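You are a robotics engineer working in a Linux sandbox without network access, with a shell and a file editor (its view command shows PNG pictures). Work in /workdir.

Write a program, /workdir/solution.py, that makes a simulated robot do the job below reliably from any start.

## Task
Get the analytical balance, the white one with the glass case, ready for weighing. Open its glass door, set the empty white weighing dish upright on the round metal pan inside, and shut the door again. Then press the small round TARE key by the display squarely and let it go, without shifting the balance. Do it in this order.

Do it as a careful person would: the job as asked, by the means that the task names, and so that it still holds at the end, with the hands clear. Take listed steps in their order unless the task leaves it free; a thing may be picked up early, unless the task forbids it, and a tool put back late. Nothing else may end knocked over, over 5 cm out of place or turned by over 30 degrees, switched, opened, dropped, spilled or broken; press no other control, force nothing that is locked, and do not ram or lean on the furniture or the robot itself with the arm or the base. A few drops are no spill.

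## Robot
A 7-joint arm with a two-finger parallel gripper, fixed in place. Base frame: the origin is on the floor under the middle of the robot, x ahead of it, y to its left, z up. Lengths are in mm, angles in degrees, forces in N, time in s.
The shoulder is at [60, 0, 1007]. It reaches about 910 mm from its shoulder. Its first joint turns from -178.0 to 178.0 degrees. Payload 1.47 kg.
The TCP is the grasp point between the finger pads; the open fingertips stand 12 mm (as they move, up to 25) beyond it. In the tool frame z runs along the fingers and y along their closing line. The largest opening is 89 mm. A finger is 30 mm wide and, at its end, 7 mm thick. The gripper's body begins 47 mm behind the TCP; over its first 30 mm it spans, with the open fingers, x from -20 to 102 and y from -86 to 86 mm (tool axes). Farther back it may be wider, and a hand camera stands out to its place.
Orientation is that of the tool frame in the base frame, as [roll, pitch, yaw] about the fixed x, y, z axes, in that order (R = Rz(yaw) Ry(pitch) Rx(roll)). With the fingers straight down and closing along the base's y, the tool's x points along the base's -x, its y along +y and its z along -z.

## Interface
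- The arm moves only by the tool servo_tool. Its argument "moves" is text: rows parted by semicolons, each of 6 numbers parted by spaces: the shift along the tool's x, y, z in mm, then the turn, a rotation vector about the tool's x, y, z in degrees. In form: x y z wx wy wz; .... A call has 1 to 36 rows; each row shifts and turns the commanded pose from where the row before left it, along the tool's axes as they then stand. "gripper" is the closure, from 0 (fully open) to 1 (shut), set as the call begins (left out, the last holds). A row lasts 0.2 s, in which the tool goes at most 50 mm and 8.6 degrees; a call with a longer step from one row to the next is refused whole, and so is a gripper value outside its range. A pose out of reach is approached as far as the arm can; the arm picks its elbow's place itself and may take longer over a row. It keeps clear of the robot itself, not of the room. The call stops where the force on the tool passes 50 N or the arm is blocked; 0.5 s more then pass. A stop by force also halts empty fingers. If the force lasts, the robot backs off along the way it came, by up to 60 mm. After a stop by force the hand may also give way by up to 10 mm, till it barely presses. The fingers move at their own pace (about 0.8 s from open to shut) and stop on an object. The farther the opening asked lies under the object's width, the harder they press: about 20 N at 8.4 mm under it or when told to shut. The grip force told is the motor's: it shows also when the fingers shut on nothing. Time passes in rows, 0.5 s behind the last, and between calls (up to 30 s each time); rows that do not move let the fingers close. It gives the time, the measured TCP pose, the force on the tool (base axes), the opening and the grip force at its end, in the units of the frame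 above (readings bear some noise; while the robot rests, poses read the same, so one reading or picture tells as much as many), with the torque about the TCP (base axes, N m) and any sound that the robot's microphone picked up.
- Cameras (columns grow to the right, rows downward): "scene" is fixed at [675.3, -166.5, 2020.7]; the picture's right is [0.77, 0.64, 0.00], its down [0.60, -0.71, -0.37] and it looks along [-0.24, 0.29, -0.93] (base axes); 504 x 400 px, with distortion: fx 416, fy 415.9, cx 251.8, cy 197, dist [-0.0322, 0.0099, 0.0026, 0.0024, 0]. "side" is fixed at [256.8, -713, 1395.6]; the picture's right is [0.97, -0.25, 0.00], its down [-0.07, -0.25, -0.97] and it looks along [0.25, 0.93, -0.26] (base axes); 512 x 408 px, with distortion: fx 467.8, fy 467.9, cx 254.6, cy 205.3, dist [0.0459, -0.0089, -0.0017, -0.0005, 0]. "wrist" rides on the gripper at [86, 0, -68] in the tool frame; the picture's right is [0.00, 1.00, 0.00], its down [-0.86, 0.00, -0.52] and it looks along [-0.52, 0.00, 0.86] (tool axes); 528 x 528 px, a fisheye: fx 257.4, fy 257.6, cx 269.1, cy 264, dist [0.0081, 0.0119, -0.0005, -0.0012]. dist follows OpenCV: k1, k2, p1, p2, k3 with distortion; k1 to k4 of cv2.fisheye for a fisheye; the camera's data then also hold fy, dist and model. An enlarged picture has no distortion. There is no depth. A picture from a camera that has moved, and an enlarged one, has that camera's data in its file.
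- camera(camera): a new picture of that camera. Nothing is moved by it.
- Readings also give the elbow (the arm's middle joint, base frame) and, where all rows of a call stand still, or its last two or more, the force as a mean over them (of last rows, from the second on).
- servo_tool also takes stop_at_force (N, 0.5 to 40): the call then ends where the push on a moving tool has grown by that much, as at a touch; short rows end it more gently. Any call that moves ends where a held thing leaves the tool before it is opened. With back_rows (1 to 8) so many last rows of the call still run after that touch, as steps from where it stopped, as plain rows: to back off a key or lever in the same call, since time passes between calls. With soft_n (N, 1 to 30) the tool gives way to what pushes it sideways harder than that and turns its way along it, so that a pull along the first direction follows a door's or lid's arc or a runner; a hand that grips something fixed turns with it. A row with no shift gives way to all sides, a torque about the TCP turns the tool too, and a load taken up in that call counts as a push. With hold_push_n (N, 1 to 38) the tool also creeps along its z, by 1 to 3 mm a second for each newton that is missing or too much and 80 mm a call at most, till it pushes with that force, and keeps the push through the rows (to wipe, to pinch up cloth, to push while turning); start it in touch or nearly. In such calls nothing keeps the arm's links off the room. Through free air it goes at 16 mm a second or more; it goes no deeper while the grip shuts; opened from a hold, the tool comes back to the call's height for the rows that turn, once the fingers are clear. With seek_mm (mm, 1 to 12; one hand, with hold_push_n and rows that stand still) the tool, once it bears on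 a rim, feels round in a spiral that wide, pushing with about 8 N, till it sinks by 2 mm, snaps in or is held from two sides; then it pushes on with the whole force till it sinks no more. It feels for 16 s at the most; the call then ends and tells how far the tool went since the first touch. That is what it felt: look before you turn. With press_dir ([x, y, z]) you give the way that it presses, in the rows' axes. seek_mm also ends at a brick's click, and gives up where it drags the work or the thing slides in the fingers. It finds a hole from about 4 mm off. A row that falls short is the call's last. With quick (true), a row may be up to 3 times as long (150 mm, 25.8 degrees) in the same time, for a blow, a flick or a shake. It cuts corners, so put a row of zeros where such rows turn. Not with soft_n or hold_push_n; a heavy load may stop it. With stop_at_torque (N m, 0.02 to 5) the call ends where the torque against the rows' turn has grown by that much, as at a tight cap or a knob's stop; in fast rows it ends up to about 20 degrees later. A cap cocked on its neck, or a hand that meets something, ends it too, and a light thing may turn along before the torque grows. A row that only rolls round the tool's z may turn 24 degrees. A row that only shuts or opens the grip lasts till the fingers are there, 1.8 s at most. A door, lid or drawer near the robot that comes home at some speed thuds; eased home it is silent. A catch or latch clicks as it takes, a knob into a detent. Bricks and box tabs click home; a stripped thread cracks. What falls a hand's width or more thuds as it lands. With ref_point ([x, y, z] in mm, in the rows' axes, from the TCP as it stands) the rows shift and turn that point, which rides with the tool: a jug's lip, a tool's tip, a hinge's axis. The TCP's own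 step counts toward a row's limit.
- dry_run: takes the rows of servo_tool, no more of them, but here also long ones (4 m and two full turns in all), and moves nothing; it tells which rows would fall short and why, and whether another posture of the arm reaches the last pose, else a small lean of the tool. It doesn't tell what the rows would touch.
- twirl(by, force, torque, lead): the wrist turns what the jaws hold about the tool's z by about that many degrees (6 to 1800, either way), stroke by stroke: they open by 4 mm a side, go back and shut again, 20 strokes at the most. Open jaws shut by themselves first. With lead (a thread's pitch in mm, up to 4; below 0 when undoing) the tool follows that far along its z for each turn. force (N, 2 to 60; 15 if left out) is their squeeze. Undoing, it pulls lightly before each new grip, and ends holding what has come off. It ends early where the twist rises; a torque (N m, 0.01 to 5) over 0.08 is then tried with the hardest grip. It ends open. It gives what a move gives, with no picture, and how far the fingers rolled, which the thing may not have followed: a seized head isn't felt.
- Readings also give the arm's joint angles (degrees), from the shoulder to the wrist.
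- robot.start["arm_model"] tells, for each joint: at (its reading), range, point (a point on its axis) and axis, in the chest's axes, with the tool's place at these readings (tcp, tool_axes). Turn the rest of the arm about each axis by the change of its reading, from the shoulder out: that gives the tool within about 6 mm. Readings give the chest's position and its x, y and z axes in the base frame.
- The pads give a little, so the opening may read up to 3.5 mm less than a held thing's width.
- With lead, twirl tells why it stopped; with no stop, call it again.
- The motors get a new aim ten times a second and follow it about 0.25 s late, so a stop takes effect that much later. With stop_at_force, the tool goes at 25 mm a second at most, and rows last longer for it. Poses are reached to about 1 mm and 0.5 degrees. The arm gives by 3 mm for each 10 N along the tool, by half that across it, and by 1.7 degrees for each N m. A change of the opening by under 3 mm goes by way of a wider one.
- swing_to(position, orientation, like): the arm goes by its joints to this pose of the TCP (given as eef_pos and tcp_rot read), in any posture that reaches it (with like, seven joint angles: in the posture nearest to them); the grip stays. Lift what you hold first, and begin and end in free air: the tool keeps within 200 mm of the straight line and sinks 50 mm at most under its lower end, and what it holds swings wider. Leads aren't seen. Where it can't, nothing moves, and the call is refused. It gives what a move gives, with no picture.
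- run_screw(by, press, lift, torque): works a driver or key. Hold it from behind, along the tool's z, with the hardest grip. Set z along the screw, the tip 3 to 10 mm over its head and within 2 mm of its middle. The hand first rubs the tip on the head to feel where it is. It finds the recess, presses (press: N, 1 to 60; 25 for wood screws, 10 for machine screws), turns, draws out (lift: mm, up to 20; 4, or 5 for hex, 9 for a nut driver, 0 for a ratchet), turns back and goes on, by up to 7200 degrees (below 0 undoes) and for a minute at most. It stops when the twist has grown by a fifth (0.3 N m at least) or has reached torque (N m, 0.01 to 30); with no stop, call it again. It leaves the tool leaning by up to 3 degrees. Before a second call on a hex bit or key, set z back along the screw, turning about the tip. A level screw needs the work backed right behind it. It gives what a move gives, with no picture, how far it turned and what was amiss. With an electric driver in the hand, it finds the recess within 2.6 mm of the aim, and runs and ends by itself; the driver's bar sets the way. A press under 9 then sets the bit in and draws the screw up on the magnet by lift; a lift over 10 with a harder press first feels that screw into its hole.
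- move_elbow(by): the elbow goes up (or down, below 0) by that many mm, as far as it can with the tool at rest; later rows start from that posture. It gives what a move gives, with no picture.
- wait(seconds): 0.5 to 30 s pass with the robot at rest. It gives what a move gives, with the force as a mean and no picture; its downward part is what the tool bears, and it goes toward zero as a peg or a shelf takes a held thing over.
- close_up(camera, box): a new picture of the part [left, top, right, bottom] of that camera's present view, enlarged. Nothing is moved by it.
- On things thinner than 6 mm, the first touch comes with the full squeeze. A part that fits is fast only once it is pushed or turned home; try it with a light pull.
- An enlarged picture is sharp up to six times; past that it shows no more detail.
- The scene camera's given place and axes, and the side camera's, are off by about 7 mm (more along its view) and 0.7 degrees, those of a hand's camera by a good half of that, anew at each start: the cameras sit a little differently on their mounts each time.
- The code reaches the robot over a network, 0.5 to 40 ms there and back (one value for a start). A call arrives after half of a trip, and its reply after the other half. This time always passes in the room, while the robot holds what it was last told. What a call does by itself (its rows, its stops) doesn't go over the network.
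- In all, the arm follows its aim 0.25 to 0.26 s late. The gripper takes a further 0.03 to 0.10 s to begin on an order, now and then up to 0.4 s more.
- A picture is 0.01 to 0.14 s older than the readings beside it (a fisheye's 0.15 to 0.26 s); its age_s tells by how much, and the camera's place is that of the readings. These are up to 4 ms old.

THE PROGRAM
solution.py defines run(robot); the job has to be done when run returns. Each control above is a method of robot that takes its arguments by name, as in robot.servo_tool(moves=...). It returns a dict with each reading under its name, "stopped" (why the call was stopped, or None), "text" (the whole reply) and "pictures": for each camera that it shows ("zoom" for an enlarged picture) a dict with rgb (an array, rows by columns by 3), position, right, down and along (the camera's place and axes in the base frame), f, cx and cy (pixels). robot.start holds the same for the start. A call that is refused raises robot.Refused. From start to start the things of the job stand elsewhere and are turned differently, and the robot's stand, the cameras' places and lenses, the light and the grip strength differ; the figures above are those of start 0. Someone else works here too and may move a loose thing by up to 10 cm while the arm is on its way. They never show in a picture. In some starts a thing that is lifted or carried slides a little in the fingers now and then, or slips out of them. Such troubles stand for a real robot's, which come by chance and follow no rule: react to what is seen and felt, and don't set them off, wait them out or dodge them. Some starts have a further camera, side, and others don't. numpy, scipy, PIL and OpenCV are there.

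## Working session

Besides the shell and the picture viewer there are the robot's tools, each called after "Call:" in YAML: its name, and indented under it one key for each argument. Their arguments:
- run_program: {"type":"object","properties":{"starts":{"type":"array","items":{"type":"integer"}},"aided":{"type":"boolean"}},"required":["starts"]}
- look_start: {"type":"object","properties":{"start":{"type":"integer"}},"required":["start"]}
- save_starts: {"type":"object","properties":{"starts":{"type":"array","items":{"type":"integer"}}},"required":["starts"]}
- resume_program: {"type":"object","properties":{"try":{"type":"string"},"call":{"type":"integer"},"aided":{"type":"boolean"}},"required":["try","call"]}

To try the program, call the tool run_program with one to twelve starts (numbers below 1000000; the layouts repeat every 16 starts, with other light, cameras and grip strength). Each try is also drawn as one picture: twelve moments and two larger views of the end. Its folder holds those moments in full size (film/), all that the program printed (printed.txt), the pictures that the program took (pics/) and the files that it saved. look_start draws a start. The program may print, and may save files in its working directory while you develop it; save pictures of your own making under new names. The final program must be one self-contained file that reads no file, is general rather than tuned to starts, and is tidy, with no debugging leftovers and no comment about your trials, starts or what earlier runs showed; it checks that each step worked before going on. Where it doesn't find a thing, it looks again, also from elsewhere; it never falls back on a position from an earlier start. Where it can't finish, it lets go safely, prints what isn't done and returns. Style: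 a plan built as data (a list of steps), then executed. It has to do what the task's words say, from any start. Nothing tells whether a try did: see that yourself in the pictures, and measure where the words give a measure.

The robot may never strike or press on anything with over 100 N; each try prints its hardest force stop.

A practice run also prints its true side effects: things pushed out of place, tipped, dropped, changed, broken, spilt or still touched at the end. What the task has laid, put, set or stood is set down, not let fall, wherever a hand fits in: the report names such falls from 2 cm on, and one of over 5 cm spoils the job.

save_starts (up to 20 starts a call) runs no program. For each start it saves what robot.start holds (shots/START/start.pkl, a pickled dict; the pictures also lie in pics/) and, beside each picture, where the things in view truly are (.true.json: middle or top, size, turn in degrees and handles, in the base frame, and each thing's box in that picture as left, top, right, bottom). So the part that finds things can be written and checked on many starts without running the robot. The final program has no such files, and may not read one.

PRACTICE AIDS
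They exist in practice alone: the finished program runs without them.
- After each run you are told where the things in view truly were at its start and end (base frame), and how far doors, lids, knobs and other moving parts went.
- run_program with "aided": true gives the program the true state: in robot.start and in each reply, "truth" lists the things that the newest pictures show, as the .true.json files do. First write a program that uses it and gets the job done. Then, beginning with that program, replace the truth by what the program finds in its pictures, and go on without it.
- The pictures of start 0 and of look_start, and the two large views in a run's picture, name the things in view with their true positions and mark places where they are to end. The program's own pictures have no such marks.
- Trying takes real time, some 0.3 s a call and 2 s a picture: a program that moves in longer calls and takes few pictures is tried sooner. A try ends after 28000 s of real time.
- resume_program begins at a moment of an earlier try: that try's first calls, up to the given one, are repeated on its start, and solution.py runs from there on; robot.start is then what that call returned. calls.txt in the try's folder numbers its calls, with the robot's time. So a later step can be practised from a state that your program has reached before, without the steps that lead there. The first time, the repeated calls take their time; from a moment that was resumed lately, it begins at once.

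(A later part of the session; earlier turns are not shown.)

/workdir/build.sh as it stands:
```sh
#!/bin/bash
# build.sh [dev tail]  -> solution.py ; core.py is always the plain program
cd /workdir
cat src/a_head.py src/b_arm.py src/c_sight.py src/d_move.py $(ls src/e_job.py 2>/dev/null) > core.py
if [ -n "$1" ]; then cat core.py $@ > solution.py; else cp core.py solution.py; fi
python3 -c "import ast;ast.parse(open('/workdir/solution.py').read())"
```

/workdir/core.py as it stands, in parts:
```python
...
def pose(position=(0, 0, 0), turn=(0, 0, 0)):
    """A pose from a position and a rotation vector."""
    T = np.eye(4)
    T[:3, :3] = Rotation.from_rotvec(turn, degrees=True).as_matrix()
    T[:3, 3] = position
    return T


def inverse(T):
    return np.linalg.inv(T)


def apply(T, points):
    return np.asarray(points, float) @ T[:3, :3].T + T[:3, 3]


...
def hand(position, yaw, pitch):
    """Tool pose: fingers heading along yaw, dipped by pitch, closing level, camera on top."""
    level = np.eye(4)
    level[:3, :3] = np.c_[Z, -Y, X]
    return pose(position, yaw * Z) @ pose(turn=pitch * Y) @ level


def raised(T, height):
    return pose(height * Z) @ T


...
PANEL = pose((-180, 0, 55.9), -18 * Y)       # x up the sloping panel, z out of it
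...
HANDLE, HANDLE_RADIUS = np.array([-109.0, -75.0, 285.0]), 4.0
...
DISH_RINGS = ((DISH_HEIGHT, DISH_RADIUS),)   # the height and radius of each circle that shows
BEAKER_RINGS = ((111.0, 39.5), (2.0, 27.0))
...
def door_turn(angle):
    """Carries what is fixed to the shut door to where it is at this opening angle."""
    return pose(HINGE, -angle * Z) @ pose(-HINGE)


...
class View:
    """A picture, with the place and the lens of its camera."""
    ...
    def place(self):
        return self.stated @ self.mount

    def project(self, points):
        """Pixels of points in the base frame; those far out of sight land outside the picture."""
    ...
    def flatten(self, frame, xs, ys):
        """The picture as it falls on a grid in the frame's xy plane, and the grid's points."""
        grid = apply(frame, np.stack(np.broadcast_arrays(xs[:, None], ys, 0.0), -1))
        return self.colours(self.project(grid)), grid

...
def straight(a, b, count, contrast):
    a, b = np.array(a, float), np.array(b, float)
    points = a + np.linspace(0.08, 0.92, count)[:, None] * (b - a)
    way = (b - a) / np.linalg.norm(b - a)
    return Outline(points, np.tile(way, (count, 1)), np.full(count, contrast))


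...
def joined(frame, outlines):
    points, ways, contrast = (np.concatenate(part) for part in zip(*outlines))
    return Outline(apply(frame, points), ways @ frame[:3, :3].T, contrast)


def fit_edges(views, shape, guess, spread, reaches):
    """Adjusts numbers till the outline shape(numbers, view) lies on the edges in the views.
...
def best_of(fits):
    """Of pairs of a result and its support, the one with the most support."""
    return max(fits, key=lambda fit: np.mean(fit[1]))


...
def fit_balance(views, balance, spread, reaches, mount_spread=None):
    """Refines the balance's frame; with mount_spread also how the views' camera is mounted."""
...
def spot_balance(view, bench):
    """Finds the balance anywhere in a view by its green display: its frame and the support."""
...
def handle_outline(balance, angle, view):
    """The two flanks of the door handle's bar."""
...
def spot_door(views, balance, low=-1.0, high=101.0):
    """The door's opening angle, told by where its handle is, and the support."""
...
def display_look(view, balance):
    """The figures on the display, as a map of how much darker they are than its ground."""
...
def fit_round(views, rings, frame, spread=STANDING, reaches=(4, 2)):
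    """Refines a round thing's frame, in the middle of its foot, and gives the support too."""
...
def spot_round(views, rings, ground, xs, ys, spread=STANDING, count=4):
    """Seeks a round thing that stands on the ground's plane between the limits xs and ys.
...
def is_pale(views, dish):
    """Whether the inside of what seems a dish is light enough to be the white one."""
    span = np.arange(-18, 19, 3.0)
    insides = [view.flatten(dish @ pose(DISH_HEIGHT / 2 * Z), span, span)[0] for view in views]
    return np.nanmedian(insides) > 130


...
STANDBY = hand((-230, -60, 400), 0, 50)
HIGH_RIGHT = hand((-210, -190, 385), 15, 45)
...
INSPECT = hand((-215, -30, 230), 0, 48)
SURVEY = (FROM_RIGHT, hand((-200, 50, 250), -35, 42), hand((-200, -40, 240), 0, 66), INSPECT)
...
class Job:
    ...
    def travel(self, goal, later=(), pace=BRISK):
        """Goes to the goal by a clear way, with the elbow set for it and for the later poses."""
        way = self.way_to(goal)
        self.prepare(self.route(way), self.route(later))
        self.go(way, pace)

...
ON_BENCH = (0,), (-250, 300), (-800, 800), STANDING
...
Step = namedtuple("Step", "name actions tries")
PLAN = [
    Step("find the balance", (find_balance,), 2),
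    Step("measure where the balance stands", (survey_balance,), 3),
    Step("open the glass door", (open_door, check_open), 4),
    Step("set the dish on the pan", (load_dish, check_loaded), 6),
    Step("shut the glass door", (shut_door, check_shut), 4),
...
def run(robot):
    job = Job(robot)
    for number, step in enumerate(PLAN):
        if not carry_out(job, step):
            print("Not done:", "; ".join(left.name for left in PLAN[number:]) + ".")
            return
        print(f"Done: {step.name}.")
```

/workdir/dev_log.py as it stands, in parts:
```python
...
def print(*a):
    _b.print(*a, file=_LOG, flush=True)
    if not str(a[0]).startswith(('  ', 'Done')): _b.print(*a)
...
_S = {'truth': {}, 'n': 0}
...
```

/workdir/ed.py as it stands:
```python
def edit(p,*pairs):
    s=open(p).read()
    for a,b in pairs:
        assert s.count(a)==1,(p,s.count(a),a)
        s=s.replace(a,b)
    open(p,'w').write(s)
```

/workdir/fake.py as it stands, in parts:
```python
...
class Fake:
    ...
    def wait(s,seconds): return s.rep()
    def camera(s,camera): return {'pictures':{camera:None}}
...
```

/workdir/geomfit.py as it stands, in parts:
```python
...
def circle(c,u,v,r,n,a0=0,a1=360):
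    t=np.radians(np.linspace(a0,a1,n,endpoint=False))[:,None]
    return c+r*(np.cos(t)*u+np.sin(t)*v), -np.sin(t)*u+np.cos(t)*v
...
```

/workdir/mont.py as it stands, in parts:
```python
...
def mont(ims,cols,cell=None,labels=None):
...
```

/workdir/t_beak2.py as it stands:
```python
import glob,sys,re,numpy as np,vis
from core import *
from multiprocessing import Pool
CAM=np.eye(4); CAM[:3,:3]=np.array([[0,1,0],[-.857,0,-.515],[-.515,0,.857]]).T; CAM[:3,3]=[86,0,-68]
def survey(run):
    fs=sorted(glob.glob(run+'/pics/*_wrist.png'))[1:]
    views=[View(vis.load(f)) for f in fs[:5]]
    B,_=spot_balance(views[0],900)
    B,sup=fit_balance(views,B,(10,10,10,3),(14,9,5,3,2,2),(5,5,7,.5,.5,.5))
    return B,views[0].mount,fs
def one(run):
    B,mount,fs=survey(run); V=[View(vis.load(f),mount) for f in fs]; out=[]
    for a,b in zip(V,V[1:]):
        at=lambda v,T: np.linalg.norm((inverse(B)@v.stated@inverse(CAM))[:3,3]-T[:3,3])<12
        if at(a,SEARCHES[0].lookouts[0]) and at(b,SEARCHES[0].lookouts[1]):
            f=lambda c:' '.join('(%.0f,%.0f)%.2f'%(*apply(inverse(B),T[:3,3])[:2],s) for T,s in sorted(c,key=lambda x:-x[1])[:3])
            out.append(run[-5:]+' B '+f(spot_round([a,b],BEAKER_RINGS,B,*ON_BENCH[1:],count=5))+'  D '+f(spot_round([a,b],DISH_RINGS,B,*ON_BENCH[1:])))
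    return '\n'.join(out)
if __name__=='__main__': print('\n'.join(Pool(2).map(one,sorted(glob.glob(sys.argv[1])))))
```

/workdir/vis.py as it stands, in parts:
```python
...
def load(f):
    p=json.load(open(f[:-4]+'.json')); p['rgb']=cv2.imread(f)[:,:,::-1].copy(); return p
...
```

```bash
cd /workdir && cat > t_sup.py <<'EOF'
import glob,sys,numpy as np,vis
from core import *
from t_beak2 import survey,CAM
from multiprocessing import Pool
NAMED=dict(SB=STANDBY,HR=HIGH_RIGHT,IN=INSPECT,S0=SURVEY[0],S1=SURVEY[1],S2=SURVEY[2])
def one(run):
    B,mount,fs=survey(run); out=[]
    for f in fs:
        v=View(vis.load(f),mount); p=(inverse(B)@v.stated@inverse(CAM))[:3,3]
        k=[k for k,T in NAMED.items() if np.linalg.norm(p-T[:3,3])<12]
        if k and k[0]!='HR': out.append('%s%s %.2f'%(k[0],'' if len(sys.argv)<3 else f[-13:-10],fit_balance([v],B,(5,5,.3,2),(5,3,2))[1][0]))
    return run[-5:]+' '+' '.join(out)
if __name__=='__main__': print('\n'.join(Pool(2).map(one,sorted(glob.glob(sys.argv[1])))))
EOF
export OMP_NUM_THREADS=1; python3 t_sup.py 'runs/025*'; python3 t_sup.py 'runs/025_start3569' n; cat mont.py
```

```text
t3001 S2 0.93 SB 0.96 SB 0.93 SB 0.90 IN 0.84 SB 0.86 SB 0.81 SB 0.80 IN 0.86 IN 0.89
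t3114 SB 0.92 S0 0.94 S1 0.98 S2 0.90 IN 0.98 SB 0.89 SB 0.93 SB 0.93 IN 0.83 SB 0.77 SB 0.80 SB 0.80 IN 0.82 IN 0.82
t3230 S0 0.95 S1 0.96 S2 0.90 IN 0.97 SB 0.94 SB 0.92 SB 0.95 IN 0.86 SB 0.76 SB 0.78 SB 0.78 IN 0.83 IN 0.84
t3343 SB 0.96 S0 0.97 S1 0.98 S2 0.94 IN 0.99 SB 0.93 SB 0.93 SB 0.95 IN 0.87 SB 0.85 SB 0.86 SB 0.85 IN 0.86 IN 0.87
t3456 S0 0.95 S1 0.98 S2 0.93 IN 0.98 SB 0.94 SB 0.93 SB 0.95 IN 0.86 SB 0.79 SB 0.77 SB 0.79 IN 0.84 IN 0.84
t3569 SB 0.92 S0 0.89 S1 0.60 S2 0.59 IN 0.74 SB 0.73 S0 0.91 S1 0.70 S2 0.92 IN 0.74 SB 0.93 SB 0.83 SB 0.94 IN 0.85 SB 0.57 SB 0.79 SB 0.65 SB 0.76 SB 0.83 IN 0.62 IN 0.68 IN 0.70
t3682 SB 0.91 SB 0.92 SB 0.93 IN 0.85 SB 0.79 SB 0.78 SB 0.79 IN 0.85 IN 0.84
t3795 SB 0.95 S0 0.95 S1 0.94 S2 0.90 IN 0.97 SB 0.93 SB 0.93 SB 0.92 IN 0.81 SB 0.79 SB 0.80 SB 0.80 IN 0.83 IN 0.83
t3908 S0 0.97 S1 0.98 S2 0.91 IN 0.98 SB 0.91 SB 0.95 SB 0.94 IN 0.86 SB 0.83 SB 0.82 SB 0.84 IN 0.85 IN 0.86
t4021 SB 0.89 S0 0.94 S1 0.97 S2 0.90 IN 0.99 SB 0.91 SB 0.90 SB 0.92 IN 0.86 SB 0.81 SB 0.80 SB 0.82 IN 0.86 IN 0.86
t4134 SB 0.84 S0 0.95 S1 0.97 S2 0.93 IN 0.99 SB 0.94 SB 0.94 SB 0.94 IN 0.86 SB 0.85 SB 0.82 SB 0.83 IN 0.86 IN 0.84
t4247 SB 0.96 S0 0.97 S1 0.99 S2 0.94 IN 0.99 SB 0.96 SB 0.97 SB 0.95 IN 0.85 SB 0.84 SB 0.82 SB 0.86 IN 0.87 IN 0.84
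t3569 SB010 0.92 S0014 0.89 S1018 0.60 S2021 0.59 IN025 0.74 SB037 0.73 S0042 0.91 S1046 0.70 S2049 0.92 IN053 0.74 SB057 0.93 SB080 0.83 SB101 0.94 IN149 0.85 SB153 0.57 SB158 0.79 SB178 0.65 SB183 0.76 SB203 0.83 IN210 0.62 IN216 0.68 IN228 0.70
import sys,cv2,numpy as np
def mont(ims,cols,cell=None,labels=None):
    if cell is None: cell=(max(i.shape[1] for i in ims),max(i.shape[0] for i in ims))
    rows=(len(ims)+cols-1)//cols
    M=np.zeros((rows*cell[1],cols*cell[0],3),np.uint8)
    for k,im in enumerate(ims):
        s=min(cell[0]/im.shape[1],cell[1]/im.shape[0])
        im=cv2.resize(im,(int(im.shape[1]*s),int(im.shape[0]*s)),interpolation=cv2.INTER_AREA if s<1 else cv2.INTER_CUBIC)
        r,c=divmod(k,cols)
        M[r*cell[1]:r*cell[1]+im.shape[0],c*cell[0]:c*cell[0]+im.shape[1]]=im
        if labels: cv2.putText(M,str(labels[k]),(c*cell[0]+4,r*cell[1]+18),0,0.6,(0,0,255),2)
    return M
if __name__=='__main__':
    out,cols,w,h=sys.argv[1],*map(int,sys.argv[2:5])
    fs=sys.argv[5:]
    cv2.imwrite(out,mont([cv2.imread(f) for f in fs],cols,(w,h),[f.split('/')[1]+' '+f.split('/')[-1][:-4] if '/' in f else f for f in fs]))
```

```bash
cd /workdir && P=runs/025_start3569/pics && python3 mont.py my/m.png 3 440 440 $P/018_wrist.png $P/021_wrist.png $P/049_wrist.png $P/153_wrist.png $P/158_wrist.png $P/210_wrist.png; cat $P/153_wrist.json | tr -d ' \n'
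```

```text
{"position":[474.0,180.2,1410.5],"right":[0.7096,-0.7045,-0.0065],"down":[-0.6962,-0.6999,-0.1593],"along":[0.1078,0.1176,-0.9872],"f":257.4,"cx":269.1,"cy":264.0,"fy":257.6,"dist":[0.0081,0.0119,-0.0005,-0.0012],"model":"fisheye","age_s":0.218}
```

View /workdir/my/m.png

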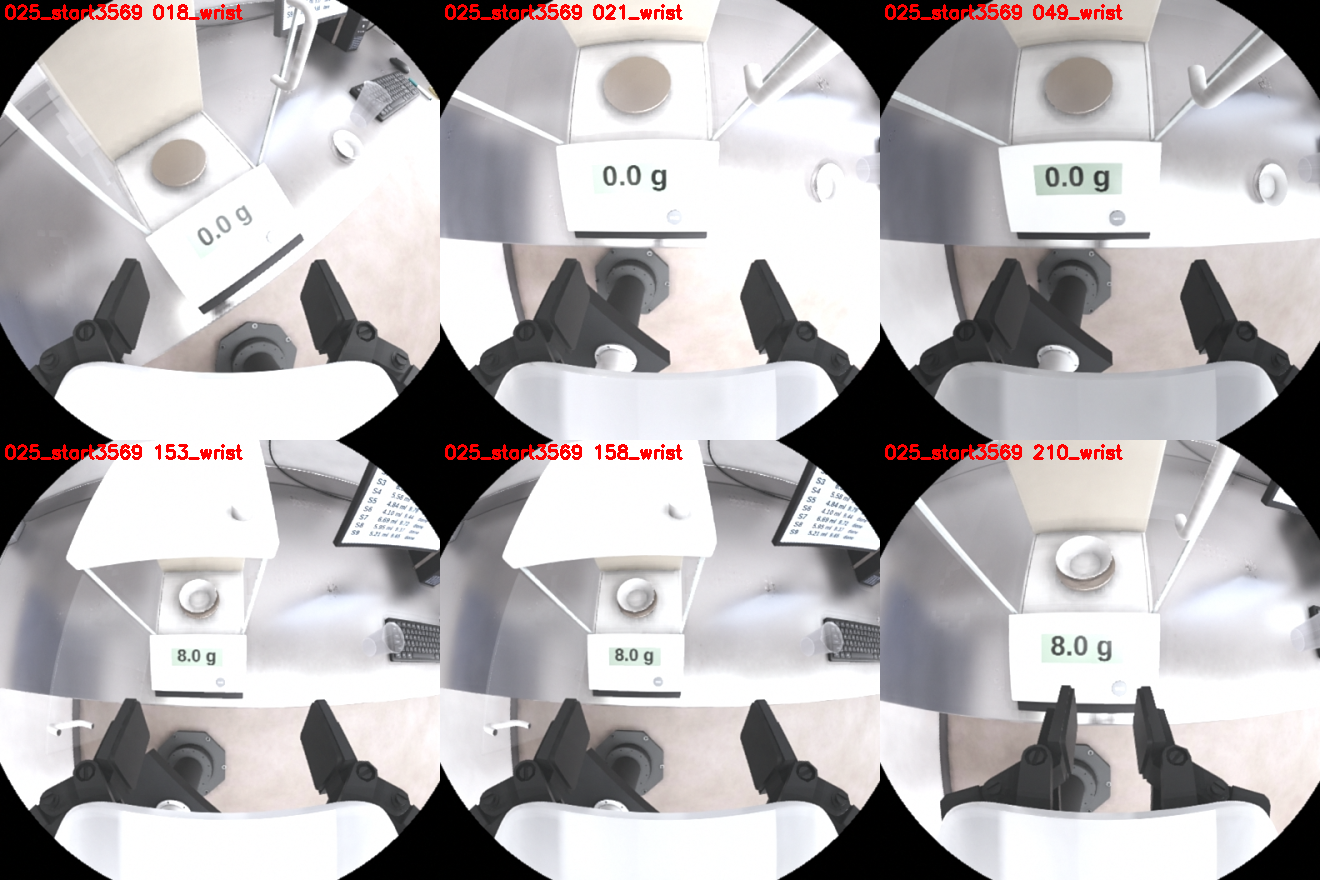

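```bash
cd /workdir && cp solution.py my/solution_v3.py && grep -n camera runs/025_start3569/calls.txt | head -5 && cat > solution.py <<'EOF'
import numpy as np, cv2
def run(robot):
    out = []
    for k in range(14):
        if k >= 8: robot.wait(seconds=1.0)
        a = robot.camera(camera='wrist')['pictures']['wrist']['rgb'][:400, 80:450].astype(float)
        out.append('%.0f/%.2f' % (a[20:60, 130:200].mean(), (a.min(2) > 250).mean()))
    print(' '.join(out))
    for k in range(3):
        z = robot.close_up(camera='wrist', box=[120, 100, 360, 320])['pictures']['zoom']
        print('zoom', z['rgb'].shape, (z['rgb'].min(2) > 250).mean())
EOF
python3 - <<'EOF'
import glob,cv2,numpy as np
for run in sorted(glob.glob('/workdir/runs/008*')+glob.glob('/workdir/runs/023*')+glob.glob('/workdir/runs/025*')):
    s=[(cv2.imread(f)[:400,80:450].min(2)>250).mean() for f in sorted(glob.glob(run+'/pics/*_wrist.png'))]
    print(run[-5:],'%.2f/%.2f'%(np.median(s),max(s)),end=' | ')
EOF
```

```text
8:8 14.9 s camera
11:11 20.6 s camera
14:14 25.4 s camera
17:17 28.7 s camera
20:20 31.1 s camera
rt202 0.00/0.02 | rt207 0.00/0.01 | rt210 0.02/0.13 | rt214 0.01/0.27 | rt216 0.01/0.06 | rt323 0.00/0.05 | rt437 0.00/0.02 | rt548 0.00/0.00 | rt655 0.00/0.00 | rt761 0.00/0.03 | rt876 0.00/0.07 | rt989 0.01/0.05 | t1120 0.00/0.05 | t1233 0.00/0.14 | t1346 0.00/0.01 | t1459 0.00/0.17 | t1572 0.02/0.13 | t1685 0.00/0.01 | t1798 0.00/0.17 | t1911 0.00/0.00 | t2024 0.00/0.03 | t2139 0.00/0.03 | t2252 0.00/0.05 | t2365 0.01/0.10 | t3001 0.00/0.00 | t3114 0.02/0.26 | t3230 0.02/0.17 | t3343 0.03/0.13 | t3456 0.00/0.02 | t3569 0.20/0.35 | t3682 0.00/0.02 | t3795 0.01/0.09 | t3908 0.00/0.01 | t4021 0.01/0.06 | t4134 0.02/0.26 | t4247 0.00/0.07 | 
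```

Call:
resume_program:
  try: "025_start3569"
  call: 17

```text
start 3569: the program ran to its end; ended at 37 s after 23 calls; force stops 0; side effects: none; picture: runs/026_start3569/film.png
truly, at the start (base frame, mm): analytical balance door middle [520.0, 304.0, 1118.0], turned to 0.0 degrees (shut 0.0, open 100.0); weighing dish middle [735.0, 37.0, 912.0], turned -90.0 degrees; analytical balance pan top [580.0, 368.0, 974.0], turned 45.0 degrees; analytical balance tare key middle [488.0, 205.0, 956.0], slid to -0.0 (shut 0.0, open 2.0)
truly, at the end (base frame, mm): analytical balance door middle [520.0, 304.0, 1118.0], turned to 0.0 degrees (shut 0.0, open 100.0); weighing dish middle [735.0, 37.0, 912.0], turned -90.0 degrees; analytical balance pan top [580.0, 368.0, 974.0], turned 45.0 degrees; analytical balance tare key middle [488.0, 205.0, 956.0], slid to -0.0 (shut 0.0, open 2.0); analytical balance middle [557.0, 345.0, 1092.0], turned 45.0 degrees; analytical balance weighing pan middle [580.0, 368.0, 970.0], slid to -0.0 (shut 0.0, open 1.0)
truly, parts that move: analytical balance door turns from 0 (shut) to 100 (open) degrees: 0 at the start, 0 to 0 on the way, 0 at the end; analytical balance tare key slides from 0 (shut) to 2 (open) mm: -0 at the start, -0 to -0 on the way, -0 at the end; analytical balance weighing pan slides from 0 (shut) to 1 (open) mm: -0 at the start, -0 to -0 on the way, -0 at the end; archive drawer slides from 0 (shut) to 380 (open) mm: 0 at the start, 0 to 0 on the way, 0 at the end
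206/0.22 202/0.21 205/0.22 196/0.19 209/0.23 214/0.26 206/0.22 209/0.24 193/0.19 188/0.17 205/0.22 196/0.19 193/0.19 210/0.24
zoom (528, 528, 3) 0.3070979683195592
zoom (528, 528, 3) 0.27941703971533516
zoom (528, 528, 3) 0.34358141069788795
```

```bash
cd /workdir && ./build.sh && cat > t_gain.py <<'EOF'
import glob,sys,numpy as np,vis
from core import *
from t_beak2 import survey
from multiprocessing import Pool
def one(run):
    B,mount,fs=survey(run); out=[]
    for f in fs[:5]:
        v=View(vis.load(f),mount)
        out.append([np.nanmedian(v.flatten(B@PANEL,np.arange(34,40.),np.arange(-50,50.))[0]), np.nanmedian(v.flatten(B@PANEL,np.arange(-10,20.),np.arange(-20,70.))[0]),np.nanmedian(v.flatten(raised(B,74),np.arange(-20,20.),np.arange(-20,20.))[0])])
    out=np.array(out)
    return run[-5:]+' disp %3.0f-%3.0f panel %3.0f-%3.0f pan %3.0f'%(out[:,0].min(),out[:,0].max(),out[:,1].min(),out[:,1].max(),out[-1,2])
if __name__=='__main__':
    r=sorted(Pool(2).map(one,sorted(glob.glob('runs/008*')+glob.glob('runs/02[35]*'))),key=lambda s:s[11:])
    print('\n'.join(r[:5]+r[16:19]+r[-8:]))
EOF
export OMP_NUM_THREADS=1; python3 t_gain.py; cat vis.py | head -20
```

```text
t3001 disp 145-167 panel 179-195 pan  90
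t1911 disp 150-180 panel 188-205 pan 106
t3908 disp 154-180 panel 198-226 pan 108
t1346 disp 154-181 panel 197-215 pan 107
t2024 disp 159-207 panel 210-250 pan 103
t2365 disp 174-192 panel 220-240 pan 114
t3456 disp 174-201 panel 211-231 pan 121
rt876 disp 174-210 panel 217-249 pan 114
t1798 disp 181-203 panel 218-241 pan 135
t4247 disp 182-201 panel 223-245 pan 118
t3795 disp 182-207 panel 221-251 pan 117
rt214 disp 182-214 panel 225-255 pan 133
t3343 disp 190-228 panel 234-255 pan 132
t3114 disp 191-202 panel 228-242 pan 129
t4134 disp 200-227 panel 241-255 pan 129
t3569 disp 218-254 panel 255-255 pan 158
import numpy as np, cv2, json, pickle
from scipy.spatial.transform import Rotation as Rot
def load(f):
    p=json.load(open(f[:-4]+'.json')); p['rgb']=cv2.imread(f)[:,:,::-1].copy(); return p
def camT(p):
    T=np.eye(4); R=np.array([p['right'],p['down'],p['along']],float).T
    U,_,V=np.linalg.svd(R); T[:3,:3]=U@V; T[:3,3]=p['position']; return T
def proj(p,P,T=None):
    T=camT(p) if T is None else T
    Q=(np.atleast_2d(P)-T[:3,3])@T[:3,:3]
    fx,fy=p['f'],p.get('fy',p['f']); d=p.get('dist')
    if p.get('model')=='fisheye':
        r=np.hypot(Q[:,0],Q[:,1])+1e-9; th=np.arctan2(r,Q[:,2])
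        s=th*(1+d[0]*th**2+d[1]*th**4+d[2]*th**6+d[3]*th**8)/r; x,y=Q[:,0]*s,Q[:,1]*s
    else:
        z=np.maximum(Q[:,2],1e-3); x,y=Q[:,0]/z,Q[:,1]/z
        if d is not None:
            r2=x*x+y*y; k=1+d[0]*r2+d[1]*r2**2+d[4]*r2**3
            x,y=x*k+2*d[2]*x*y+d[3]*(r2+2*x*x), y*k+d[2]*(r2+2*y*y)+2*d[3]*x*y
    return np.c_[fx*x+p['cx'],fy*y+p['cy']]
```

```bash
cd /workdir && cat > t_expo.py <<'EOF'
"""offline: the program's vision on recorded pictures with the exposure scaled"""
import glob,sys,numpy as np,vis,pickle,os,warnings
warnings.simplefilter('ignore')
from core import *
import core
from t_beak2 import CAM
from multiprocessing import Pool
def look(run,g):
    fs=sorted(glob.glob(run+'/pics/*_wrist.png'))[1:]
    def pic(k):
        p=vis.load(fs[k]); p['rgb']=np.clip(p['rgb']*g,0,255).round(); return p
    o={}; ref=None if g==1 else REF[run]
    v=[View(pic(k)) for k in range(5)]
    B,o['spot']=spot_balance(v[0],900)
    if ref and np.linalg.norm(B[:3,3]-ref['B'][:3,3])>25: o['spot']=0; B=ref['B']@pose((4,-4,0))
    B,sup=fit_balance(v,B,(10,10,10,3),(14,9,5,3,2,2),(5,5,7,.5,.5,.5)); mount=v[0].mount
    o['B']=B; o['surv']=np.sort(sup)[1]; empty=display_look(v[-1],B)
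    V=lambda k:View(pic(k),mount)
    o['watch']=min(fit_balance([V(k)],B,(5,5,.3,2),(5,3,2))[1][0] for k in (5,6,7,17,18,19,21))
    o['a1'],o['open']=spot_door([V(7),V(8)],B,95,101); o['a0'],o['shut']=spot_door([V(19),V(20)],B,-3,3)
    pair=[V(9),V(10)]
    o['D'],o['dish']=best_of(spot_round(pair,DISH_RINGS,B,*ON_BENCH[1:])); o['pale']=is_pale(pair,o['D'])
    o['K'],o['beak']=best_of(spot_round(pair,BEAKER_RINGS,B,*ON_BENCH[1:],count=5))
    d=o['D'] if not ref or np.linalg.norm(o['D'][:3,3]-ref['D'][:3,3])<8 else ref['D']; s=[]
    for k in (11,12,13): d,x=fit_round([V(k)],DISH_RINGS,d); s.append(x)
    o['near']=min(s); o['N']=d
    tcp=lambda k:V(k).stated@inverse(CAM)
    held=inverse(tcp(13))@d; s=[]
    for k in (14,15):
        h,x=fit_round([V(k)],DISH_RINGS,tcp(k)@held,(5,5,5,5,5),(20,10,5,2)); s.append(x)
    o['hand']=min(s); o['H']=h
    o['P'],o['pan']=best_of(spot_round([V(16)],DISH_RINGS,raised(B,74),(-50,50),(-50,50)))
    loaded=display_look(V(16),B); f=lambda l:np.nanmean((l-loaded)**2)/np.nanmean((l-empty)**2)
    o['tared']=f(display_look(V(22),B)); o['untared']=f(display_look(V(21),B))
    return o
def one(run):
    REF[run]=r=look(run,1); lines=[]
    med=np.median([np.nanmedian(View(vis.load(f)).flatten(r['B']@PANEL,np.arange(34,40.),np.arange(-50,50.))[0]) for f in sorted(glob.glob(run+'/pics/*_wrist.png'))[1:6]])
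    for level in LEVELS:
        o=look(run,level/med); e=lambda k:np.linalg.norm(o[k][:3,3]-r[k][:3,3])
        lines.append([*(o[k] for k in KEYS),e('B'),abs(o['a1']-r['a1']),abs(o['a0']),e('D'),e('K'),e('N'),e('H'),e('P')])
    return lines
KEYS='spot surv watch open shut dish pale beak near hand pan tared untared'.split()
REF={}; LEVELS=[float(x) for x in sys.argv[1].split(',')]
if __name__=='__main__':
    runs=[r for r in sorted(glob.glob('runs/02[35]*')+glob.glob('runs/0[3-9]*')) if len(glob.glob(r+'/pics/*_wrist.png'))==24][:int(sys.argv[2])]
    A=np.array(Pool(2).map(one,runs),float); n=len(KEYS)
    print(len(runs),'     '+' '.join('%5s'%k[:5] for k in KEYS+'eB eOpen eShut eD eK eN eH eP'.split()))
    for i,l in enumerate(LEVELS):
        a=A[:,i]; a[:,n-1]*=-1; a[:,n:]*=-1; a=np.sort(a,0); a[:,n-1:]*=-1
        for name,k in (('worst',0),('3rd',2),('med',len(a)//2)): print('%3.0f %-5s'%(l,name)+' '.join('%5.2f'%x if abs(x)<100 else '  big' for x in a[k]))
EOF
export OMP_NUM_THREADS=1; time python3 t_expo.py 120,190,245,275 16
```

```text
13       spot  surv watch  open  shut  dish  pale  beak  near  hand   pan tared untar    eB eOpen eShut    eD    eK    eN    eH    eP
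120 worst 0.87  0.90  0.75  0.46  1.00  0.74  0.00  0.61  0.62  0.50  0.90  2.33  0.25  0.08  1.91  0.45  0.14  0.74  0.46  2.82  0.17
120 3rd   0.91  0.92  0.75  0.50  1.00  0.90  0.00  0.64  0.75  0.50  0.92  5.37  0.23  0.04  1.85  0.38  0.10  0.38  0.37  1.76  0.08
120 med   0.92  0.93  0.77  0.90  1.00  1.00  0.00  0.71  0.87  0.58  0.94  7.45  0.22  0.03  0.73  0.25  0.05  0.21  0.18  1.04  0.04
190 worst 0.89  0.90  0.76  0.50  1.00  0.76  1.00  0.71  0.85  0.65  0.94  2.35  0.25  0.05  0.10  0.45  0.09  0.22  0.12  2.42  0.07
190 3rd   0.91  0.92  0.77  0.60  1.00  0.90  1.00  0.73  0.90  0.75  0.94  5.40  0.23  0.03  0.04  0.41  0.07  0.13  0.10  1.03  0.04
190 med   0.92  0.93  0.80  0.80  1.00  1.00  1.00  0.80  0.92  0.83  0.96  7.40  0.22  0.02  0.01  0.27  0.03  0.07  0.04  0.12  0.03
245 worst 0.00  0.66  0.26  0.65  0.20  0.60  0.00  0.66  0.79  0.62  0.92  2.35  0.39  0.95  1.77  0.78   big  2.87  1.48  3.19  1.48
245 3rd   0.72  0.66  0.35  0.67  0.65  0.84  1.00  0.77  0.79  0.79  0.96  5.40  0.23  0.83  0.81  0.63  2.40  1.78  1.11  1.49  1.43
245 med   0.83  0.73  0.58  0.80  0.90  0.98  1.00  0.81  0.83  0.81  0.96  7.09  0.21  0.70  0.48  0.43  1.45  0.74  0.63  0.79  1.15
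275 worst 0.00  0.38  0.18  0.25  0.00  0.60  0.00  0.56  0.55  0.37  0.79  2.36  0.28  1.80  1.64  3.00   big   big  1.59  2.62  2.35
275 3rd   0.00  0.40  0.19  0.40  0.25  0.72  1.00  0.60  0.63  0.58  0.81  4.64  0.24  1.42  0.76  0.68   big   big  1.44  2.40  2.20
275 med   0.52  0.48  0.21  0.70  0.35  0.88  1.00  0.70  0.81  0.74  0.88  6.60  0.22  0.70  0.42  0.38  1.90  2.86  1.07  1.45  1.24
real	3m11.588s
user	5m46.879s
sys	0m4.952s
```

```bash
cd /workdir && cat > t_handle.py <<'EOF'
import glob,sys,numpy as np,vis,cv2,mont,pickle,os
from core import *
import core
from t_beak2 import survey
from multiprocessing import Pool
def one(run):
    B,mount,fs=survey(run); V=[View(vis.load(fs[k]),mount) for k in (7,8)]
    shape=lambda n,v:handle_outline(B,n[0],v)
    a,s=spot_door(V,B,95,101); _,sup=fit_edges(V,shape,[a],3,(1.5,)); crops=[]
    for k,v in zip((7,8),V):
        c=v.project(apply(B@door_turn(a),HANDLE)); im=cv2.copyMakeBorder(cv2.imread(fs[k]),200,200,200,200,0)
        x,y=(np.clip(c,-100,600)+200).astype(int); crops.append(im[y-40:y+40,x-40:x+40])
    return s,'%s %.2f %.2f'%(run[-4:],*sup),np.hstack(crops)
if __name__=='__main__':
    R=sorted(Pool(2).map(one,[r for r in sorted(glob.glob('runs/02[35]*')) if '3569' not in r]),key=lambda r:r[0])
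    print([r[1] for r in R]); R=R[:9]
    cv2.imwrite('my/m.png',mont.mont([r[2] for r in R],3,(400,200),[r[1] for r in R]))
EOF
export OMP_NUM_THREADS=1; python3 t_handle.py
```

```text
['3001 0.46 0.50', '1233 0.50 0.46', '3343 0.55 0.50', '1798 0.60 0.50', '2024 0.60 0.47', '3456 0.56 0.47', '1346 0.55 0.47', '4247 0.67 0.50', '1572 0.70 0.50', '4021 0.80 0.50', '1459 0.60 0.47', '1685 0.56 0.50', '1911 0.65 0.50', '3682 0.45 0.30', '4134 0.65 0.47', '1120 0.60 0.50', '2252 0.65 0.50', '3795 0.60 0.50', '3908 0.75 0.50', '2139 0.55 0.46', '2365 0.65 0.50', '3114 0.55 0.50', '3230 0.60 0.50']
```

View /workdir/my/m.png

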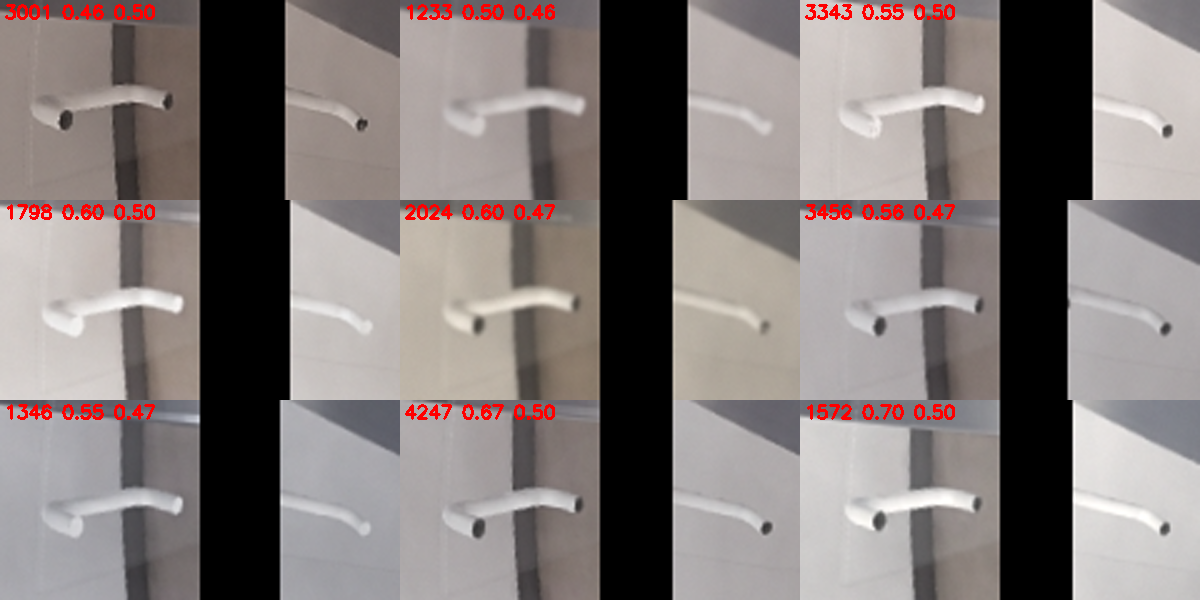

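```bash
cd /workdir && python3 - <<'EOF'
from ed import edit
edit('t_beak2.py',('''def survey(run):
''','''import os,pickle
def survey(run):
    f='my/sv_%s.pkl'%os.path.basename(run)
    if not os.path.exists(f): pickle.dump(_survey(run),open(f,'wb'))
    return pickle.load(open(f,'rb'))
def _survey(run):
'''))
EOF
cat > t_handle2.py <<'EOF'
import glob,sys,numpy as np,vis,warnings
warnings.simplefilter('ignore')
from core import *
import core
from t_beak2 import survey,CAM
from multiprocessing import Pool
def mk(sign,n=10,half=24):
    def f(balance, angle, view):
        middle = apply(balance @ door_turn(angle), HANDLE)
        left = np.cross(Z, middle - view.place[:3, 3]); left *= HANDLE_RADIUS / np.linalg.norm(left)
        return joined(pose(middle), [straight(side * (left + half * Z), side * (left - half * Z), n, sign) for side in (-1, 1)])
    return f
def one(run):
    B,mount,fs=survey(run); A=[View(vis.load(f),mount) for f in fs]
    at=lambda v,T: np.linalg.norm((inverse(B)@v.stated@inverse(CAM))[:3,3]-T[:3,3])<12
    pairs=[[a,b] for a,b in zip(A,A[1:]) if at(a,STANDBY) and at(b,HIGH_RIGHT)]
    O,S=pairs[0],pairs[-1]; out=[]
    for sign in (1,0):
        core.handle_outline=mk(sign)
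        out.append([*spot_door(O,B,95,101),*spot_door(O,B),spot_door(O,B,-1,88)[1],spot_door(O,B,-3,3)[1],*spot_door(S,B,-3,3),spot_door(S,B,10,101)[1],spot_door(S,B,95,101)[1]])
    return out
if __name__=='__main__':
    R=np.array(Pool(2).map(one,[r for r in sorted(glob.glob('runs/02[35]*')) if '3569' not in r]))
    np.set_printoptions(precision=2,suppress=True,linewidth=200)
    print('open a,s | full a,s | wrong s | shut? s | shut a,s | wrong s | open? s')
    for k in range(R.shape[1]): print(np.percentile(R[:,k],(0,15,50,85,100),axis=0))
EOF
export OMP_NUM_THREADS=1; python3 t_handle2.py
```

```text
open a,s | full a,s | wrong s | shut? s | shut a,s | wrong s | open? s
[[94.29  0.5  94.18  0.45  0.3   0.2   0.02  1.    0.2   0.  ]
 [96.18  0.6  95.59  0.6   0.33  0.25  0.14  1.    0.35  0.01]
 [96.99  0.85 96.13  0.75  0.5   0.35  0.28  1.    0.45  0.1 ]
 [97.5   0.97 97.4   1.    0.7   0.4   0.41  1.    0.5   0.14]
 [98.22  1.   98.22  1.06  0.8   0.4   0.45  1.    0.5   0.18]]
[[95.96  0.55 21.92  0.6   0.45  0.25 -0.03  1.    0.65  0.  ]
 [96.19  0.61 96.12  0.65  0.57  0.3   0.06  1.    0.82  0.06]
 [97.07  0.7  97.03  0.71  0.85  0.4   0.19  1.    0.9   0.2 ]
 [97.7   0.9  97.43  0.94  0.9   0.45  0.27  1.    0.95  0.23]
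 [98.32  1.   98.32  1.    1.    0.5   0.34  1.    1.    0.31]]
```

```bash
cd /workdir && cat > my/dev_lookouts.py <<'EOF'

CANDS = (STANDBY, hand((-250, 0, 400), 30, 50), hand((-280, -10, 330), 60, 35), hand((-270, -30, 300), 40, 35), hand((-300, 0, 370), 30, 45))
def _collect(job):
    out = []
    for T in CANDS:
        try:
            job.travel(T); v = job.look()
            a, s = spot_door([v], job.balance, job.door - 3, job.door + 3)
            out.append('%.1f/%.2f' % (a, s))
        except Trouble as t: out.append(str(t))
    _b.print('door', _S['truth'].get('analytical balance door', {}).get('now'), out)
PLAN[2:] = [Step('open', (open_door, _collect), 1)]
EOF
./build.sh dev_log.py my/dev_lookouts.py
```

```text
(no output)
```

Call:
run_program:
  starts: [3001,3569,3682,4021,1459]
  aided: true

```text
start 3001: the program ran to its end; ended at 110 s after 71 calls; force stops 0; side effects: none; picture: runs/027_start3001/film.png
truly, at the start (base frame, mm): analytical balance door middle [520.0, 233.0, 1118.0], turned to 0.0 degrees (shut 0.0, open 100.0); weighing dish middle [690.0, 18.0, 912.0], turned -24.0 degrees; analytical balance pan top [580.0, 297.0, 974.0], turned 45.0 degrees; analytical balance tare key middle [488.0, 134.0, 956.0], slid to -0.0 (shut 0.0, open 2.0)
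truly, at the end (base frame, mm): analytical balance door middle [372.0, 240.0, 1118.0], turned to 97.2 degrees (shut 0.0, open 100.0); weighing dish middle [690.0, 18.0, 912.0], turned -24.0 degrees; analytical balance pan top [580.0, 297.0, 974.0], turned 45.0 degrees; analytical balance tare key middle [488.0, 134.0, 956.0], slid to -0.0 (shut 0.0, open 2.0); analytical balance middle [557.0, 274.0, 1092.0], turned 45.0 degrees; analytical balance weighing pan middle [580.0, 297.0, 970.0], slid to -0.0 (shut 0.0, open 1.0)
truly, parts that move: analytical balance door turns from 0 (shut) to 100 (open) degrees: 0 at the start, 0 to 97.2 on the way, 97.2 at the end; analytical balance tare key slides from 0 (shut) to 2 (open) mm: -0 at the start, -0 to -0 on the way, -0 at the end; analytical balance weighing pan slides from 0 (shut) to 1 (open) mm: -0 at the start, -0 to -0 on the way, -0 at the end; archive drawer slides from 0 (shut) to 380 (open) mm: 0 at the start, 0 to 0 on the way, 0 at the end
door 97.2 ['95.2/0.50', '96.4/0.90', '93.7/0.80', '94.1/1.00', '97.7/0.35']
real 174 s

start 3569: the program ran to its end; ended at 65 s after 49 calls; force stops 0; side effects: none; picture: runs/027_start3569/film.png
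truly, at the start (base frame, mm): analytical balance door middle [520.0, 304.0, 1118.0], turned to 0.0 degrees (shut 0.0, open 100.0); weighing dish middle [735.0, 37.0, 912.0], turned -90.0 degrees; analytical balance pan top [580.0, 368.0, 974.0], turned 45.0 degrees; analytical balance tare key middle [488.0, 205.0, 956.0], slid to -0.0 (shut 0.0, open 2.0)
truly, at the end (base frame, mm): analytical balance door middle [520.0, 304.0, 1118.0], turned to 0.0 degrees (shut 0.0, open 100.0); weighing dish middle [735.0, 37.0, 912.0], turned -90.0 degrees; analytical balance pan top [580.0, 368.0, 974.0], turned 45.0 degrees; analytical balance tare key middle [488.0, 205.0, 956.0], slid to -0.0 (shut 0.0, open 2.0); analytical balance middle [557.0, 345.0, 1092.0], turned 45.0 degrees; analytical balance weighing pan middle [580.0, 368.0, 970.0], slid to -0.0 (shut 0.0, open 1.0)
truly, parts that move: analytical balance door turns from 0 (shut) to 100 (open) degrees: 0 at the start, 0 to 0 on the way, 0 at the end; analytical balance tare key slides from 0 (shut) to 2 (open) mm: -0 at the start, -0 to -0 on the way, -0 at the end; analytical balance weighing pan slides from 0 (shut) to 1 (open) mm: -0 at the start, -0 to -0 on the way, -0 at the end; archive drawer slides from 0 (shut) to 380 (open) mm: 0 at the start, 0 to 0 on the way, 0 at the end
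Could not measure where the balance stands: the views of the balance do not agree.
Could not open: the balance is not seen.
Not done: open.
real 107 s

start 3682: the program ran to its end; ended at 111 s after 76 calls; force stops 0; side effects: none; picture: runs/027_start3682/film.png
truly, at the start (base frame, mm): analytical balance door middle [152.0, 583.0, 1118.0], turned to 0.0 degrees (shut 0.0, open 100.0); weighing dish middle [417.0, 515.0, 912.0], turned 162.0 degrees; analytical balance pan top [150.0, 670.0, 974.0], turned 90.0 degrees; analytical balance tare key middle [200.0, 490.0, 956.0], slid to -0.0 (shut 0.0, open 2.0)
truly, at the end (base frame, mm): analytical balance door middle [42.0, 483.0, 1118.0], turned to 97.9 degrees (shut 0.0, open 100.0); weighing dish middle [417.0, 515.0, 912.0], turned 162.0 degrees; analytical balance pan top [150.0, 670.0, 974.0], turned 90.0 degrees; analytical balance tare key middle [200.0, 490.0, 956.0], slid to -0.0 (shut 0.0, open 2.0); analytical balance middle [150.0, 638.0, 1092.0], turned 90.0 degrees; analytical balance weighing pan middle [150.0, 670.0, 970.0], slid to -0.0 (shut 0.0, open 1.0)
truly, parts that move: analytical balance door turns from 0 (shut) to 100 (open) degrees: 0 at the start, 0 to 97.9 on the way, 97.9 at the end; analytical balance tare key slides from 0 (shut) to 2 (open) mm: -0 at the start, -0 to -0 on the way, -0 at the end; analytical balance weighing pan slides from 0 (shut) to 1 (open) mm: -0 at the start, -0 to -0 on the way, -0 at the end; archive drawer slides from 0 (shut) to 380 (open) mm: 0 at the start, 0 to 0 on the way, 0 at the end
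door 97.9 ['97.5/0.80', '98.1/0.90', '98.5/0.90', '98.2/1.00', '96.3/0.90']
real 170 s

start 4021: the program ran to its end; ended at 121 s after 81 calls; force stops 0; side effects: none; picture: runs/027_start4021/film.png
truly, at the start (base frame, mm): analytical balance door middle [532.0, -202.0, 1118.0], turned to 0.0 degrees (shut 0.0, open 100.0); weighing dish middle [450.0, -570.0, 912.0], turned -29.0 degrees; analytical balance pan top [620.0, -200.0, 974.0], turned 0.0 degrees; analytical balance tare key middle [440.0, -250.0, 956.0], slid to -0.0 (shut 0.0, open 2.0)
truly, at the end (base frame, mm): analytical balance door middle [433.0, -93.0, 1118.0], turned to 97.4 degrees (shut 0.0, open 100.0); weighing dish middle [450.0, -570.0, 912.0], turned -29.0 degrees; analytical balance pan top [620.0, -200.0, 974.0], turned 0.0 degrees; analytical balance tare key middle [440.0, -250.0, 956.0], slid to -0.0 (shut 0.0, open 2.0); analytical balance middle [588.0, -200.0, 1092.0], turned 0.0 degrees; analytical balance weighing pan middle [620.0, -200.0, 970.0], slid to -0.0 (shut 0.0, open 1.0)
truly, parts that move: analytical balance door turns from 0 (shut) to 100 (open) degrees: 0 at the start, 0 to 97.4 on the way, 97.4 at the end; analytical balance tare key slides from 0 (shut) to 2 (open) mm: -0 at the start, -0 to -0 on the way, -0 at the end; analytical balance weighing pan slides from 0 (shut) to 1 (open) mm: -0 at the start, -0 to -0 on the way, -0 at the end; archive drawer slides from 0 (shut) to 380 (open) mm: 0 at the start, 0 to 0 on the way, 0 at the end
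door 97.4 ['97.3/0.85', '97.3/0.85', '96.9/0.95', '96.7/1.00', '97.2/0.80']
real 187 s

start 1459: the program ran to its end; ended at 113 s after 77 calls; force stops 0; side effects: none; picture: runs/027_start1459/film.png
truly, at the start (base frame, mm): analytical balance door middle [532.0, 98.0, 1118.0], turned to 0.0 degrees (shut 0.0, open 100.0); weighing dish middle [605.0, -67.0, 912.0], turned -94.0 degrees; analytical balance pan top [620.0, 100.0, 974.0], turned 0.0 degrees; analytical balance tare key middle [440.0, 50.0, 956.0], slid to -0.0 (shut 0.0, open 2.0)
truly, at the end (base frame, mm): analytical balance door middle [433.0, 208.0, 1118.0], turned to 97.9 degrees (shut 0.0, open 100.0); weighing dish middle [605.0, -67.0, 912.0], turned -94.0 degrees; analytical balance pan top [620.0, 100.0, 974.0], turned 0.0 degrees; analytical balance tare key middle [440.0, 50.0, 956.0], slid to -0.0 (shut 0.0, open 2.0); analytical balance middle [588.0, 100.0, 1092.0], turned 0.0 degrees; analytical balance weighing pan middle [620.0, 100.0, 970.0], slid to -0.0 (shut 0.0, open 1.0)
truly, parts that move: analytical balance door turns from 0 (shut) to 100 (open) degrees: 0 at the start, 0 to 97.9 on the way, 97.9 at the end; analytical balance tare key slides from 0 (shut) to 2 (open) mm: -0 at the start, -0 to -0 on the way, -0 at the end; analytical balance weighing pan slides from 0 (shut) to 1 (open) mm: -0 at the start, -0 to -0 on the way, -0 at the end; archive drawer slides from 0 (shut) to 380 (open) mm: 0 at the start, 0 to 0 on the way, 0 at the end
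door 97.9 ['97.5/0.80', '97.5/0.85', '96.2/0.95', '97.2/1.00', '96.6/0.90']
real 175 s
```

```bash
cd /workdir && cat > t_h3.py <<'EOF'
import glob,numpy as np,vis,cv2,mont
from core import *
from t_beak2 import survey
crops=[];lab=[]
for s,a in ((3001,97.2),(3682,97.9),(4021,97.4)):
    B,mount,fs=survey('runs/027_start%d'%s)
    for k,f in enumerate(fs[-5:]):
        v=View(vis.load(f),mount); o=handle_outline(B,a,v); c=v.project(o.points).mean(0)
        x,y=(c+200).astype(int); im=cv2.copyMakeBorder(cv2.imread(f),200,200,200,200,0)[y-48:y+48,x-48:x+48]
        im=cv2.resize(im,None,fx=2.5,fy=2.5,interpolation=cv2.INTER_CUBIC)
        for p in v.project(o.points)[::3]: cv2.circle(im,tuple((((p+200-[x-48,y-48])+.5)*2.5).astype(int)),1,(0,0,255),-1)
        crops.append(im); lab.append('%d c%d'%(s,k))
cv2.imwrite('my/m.png',mont.mont(crops,5,(240,240),lab))
EOF
python3 t_h3.py
```

```text
(no output)
```

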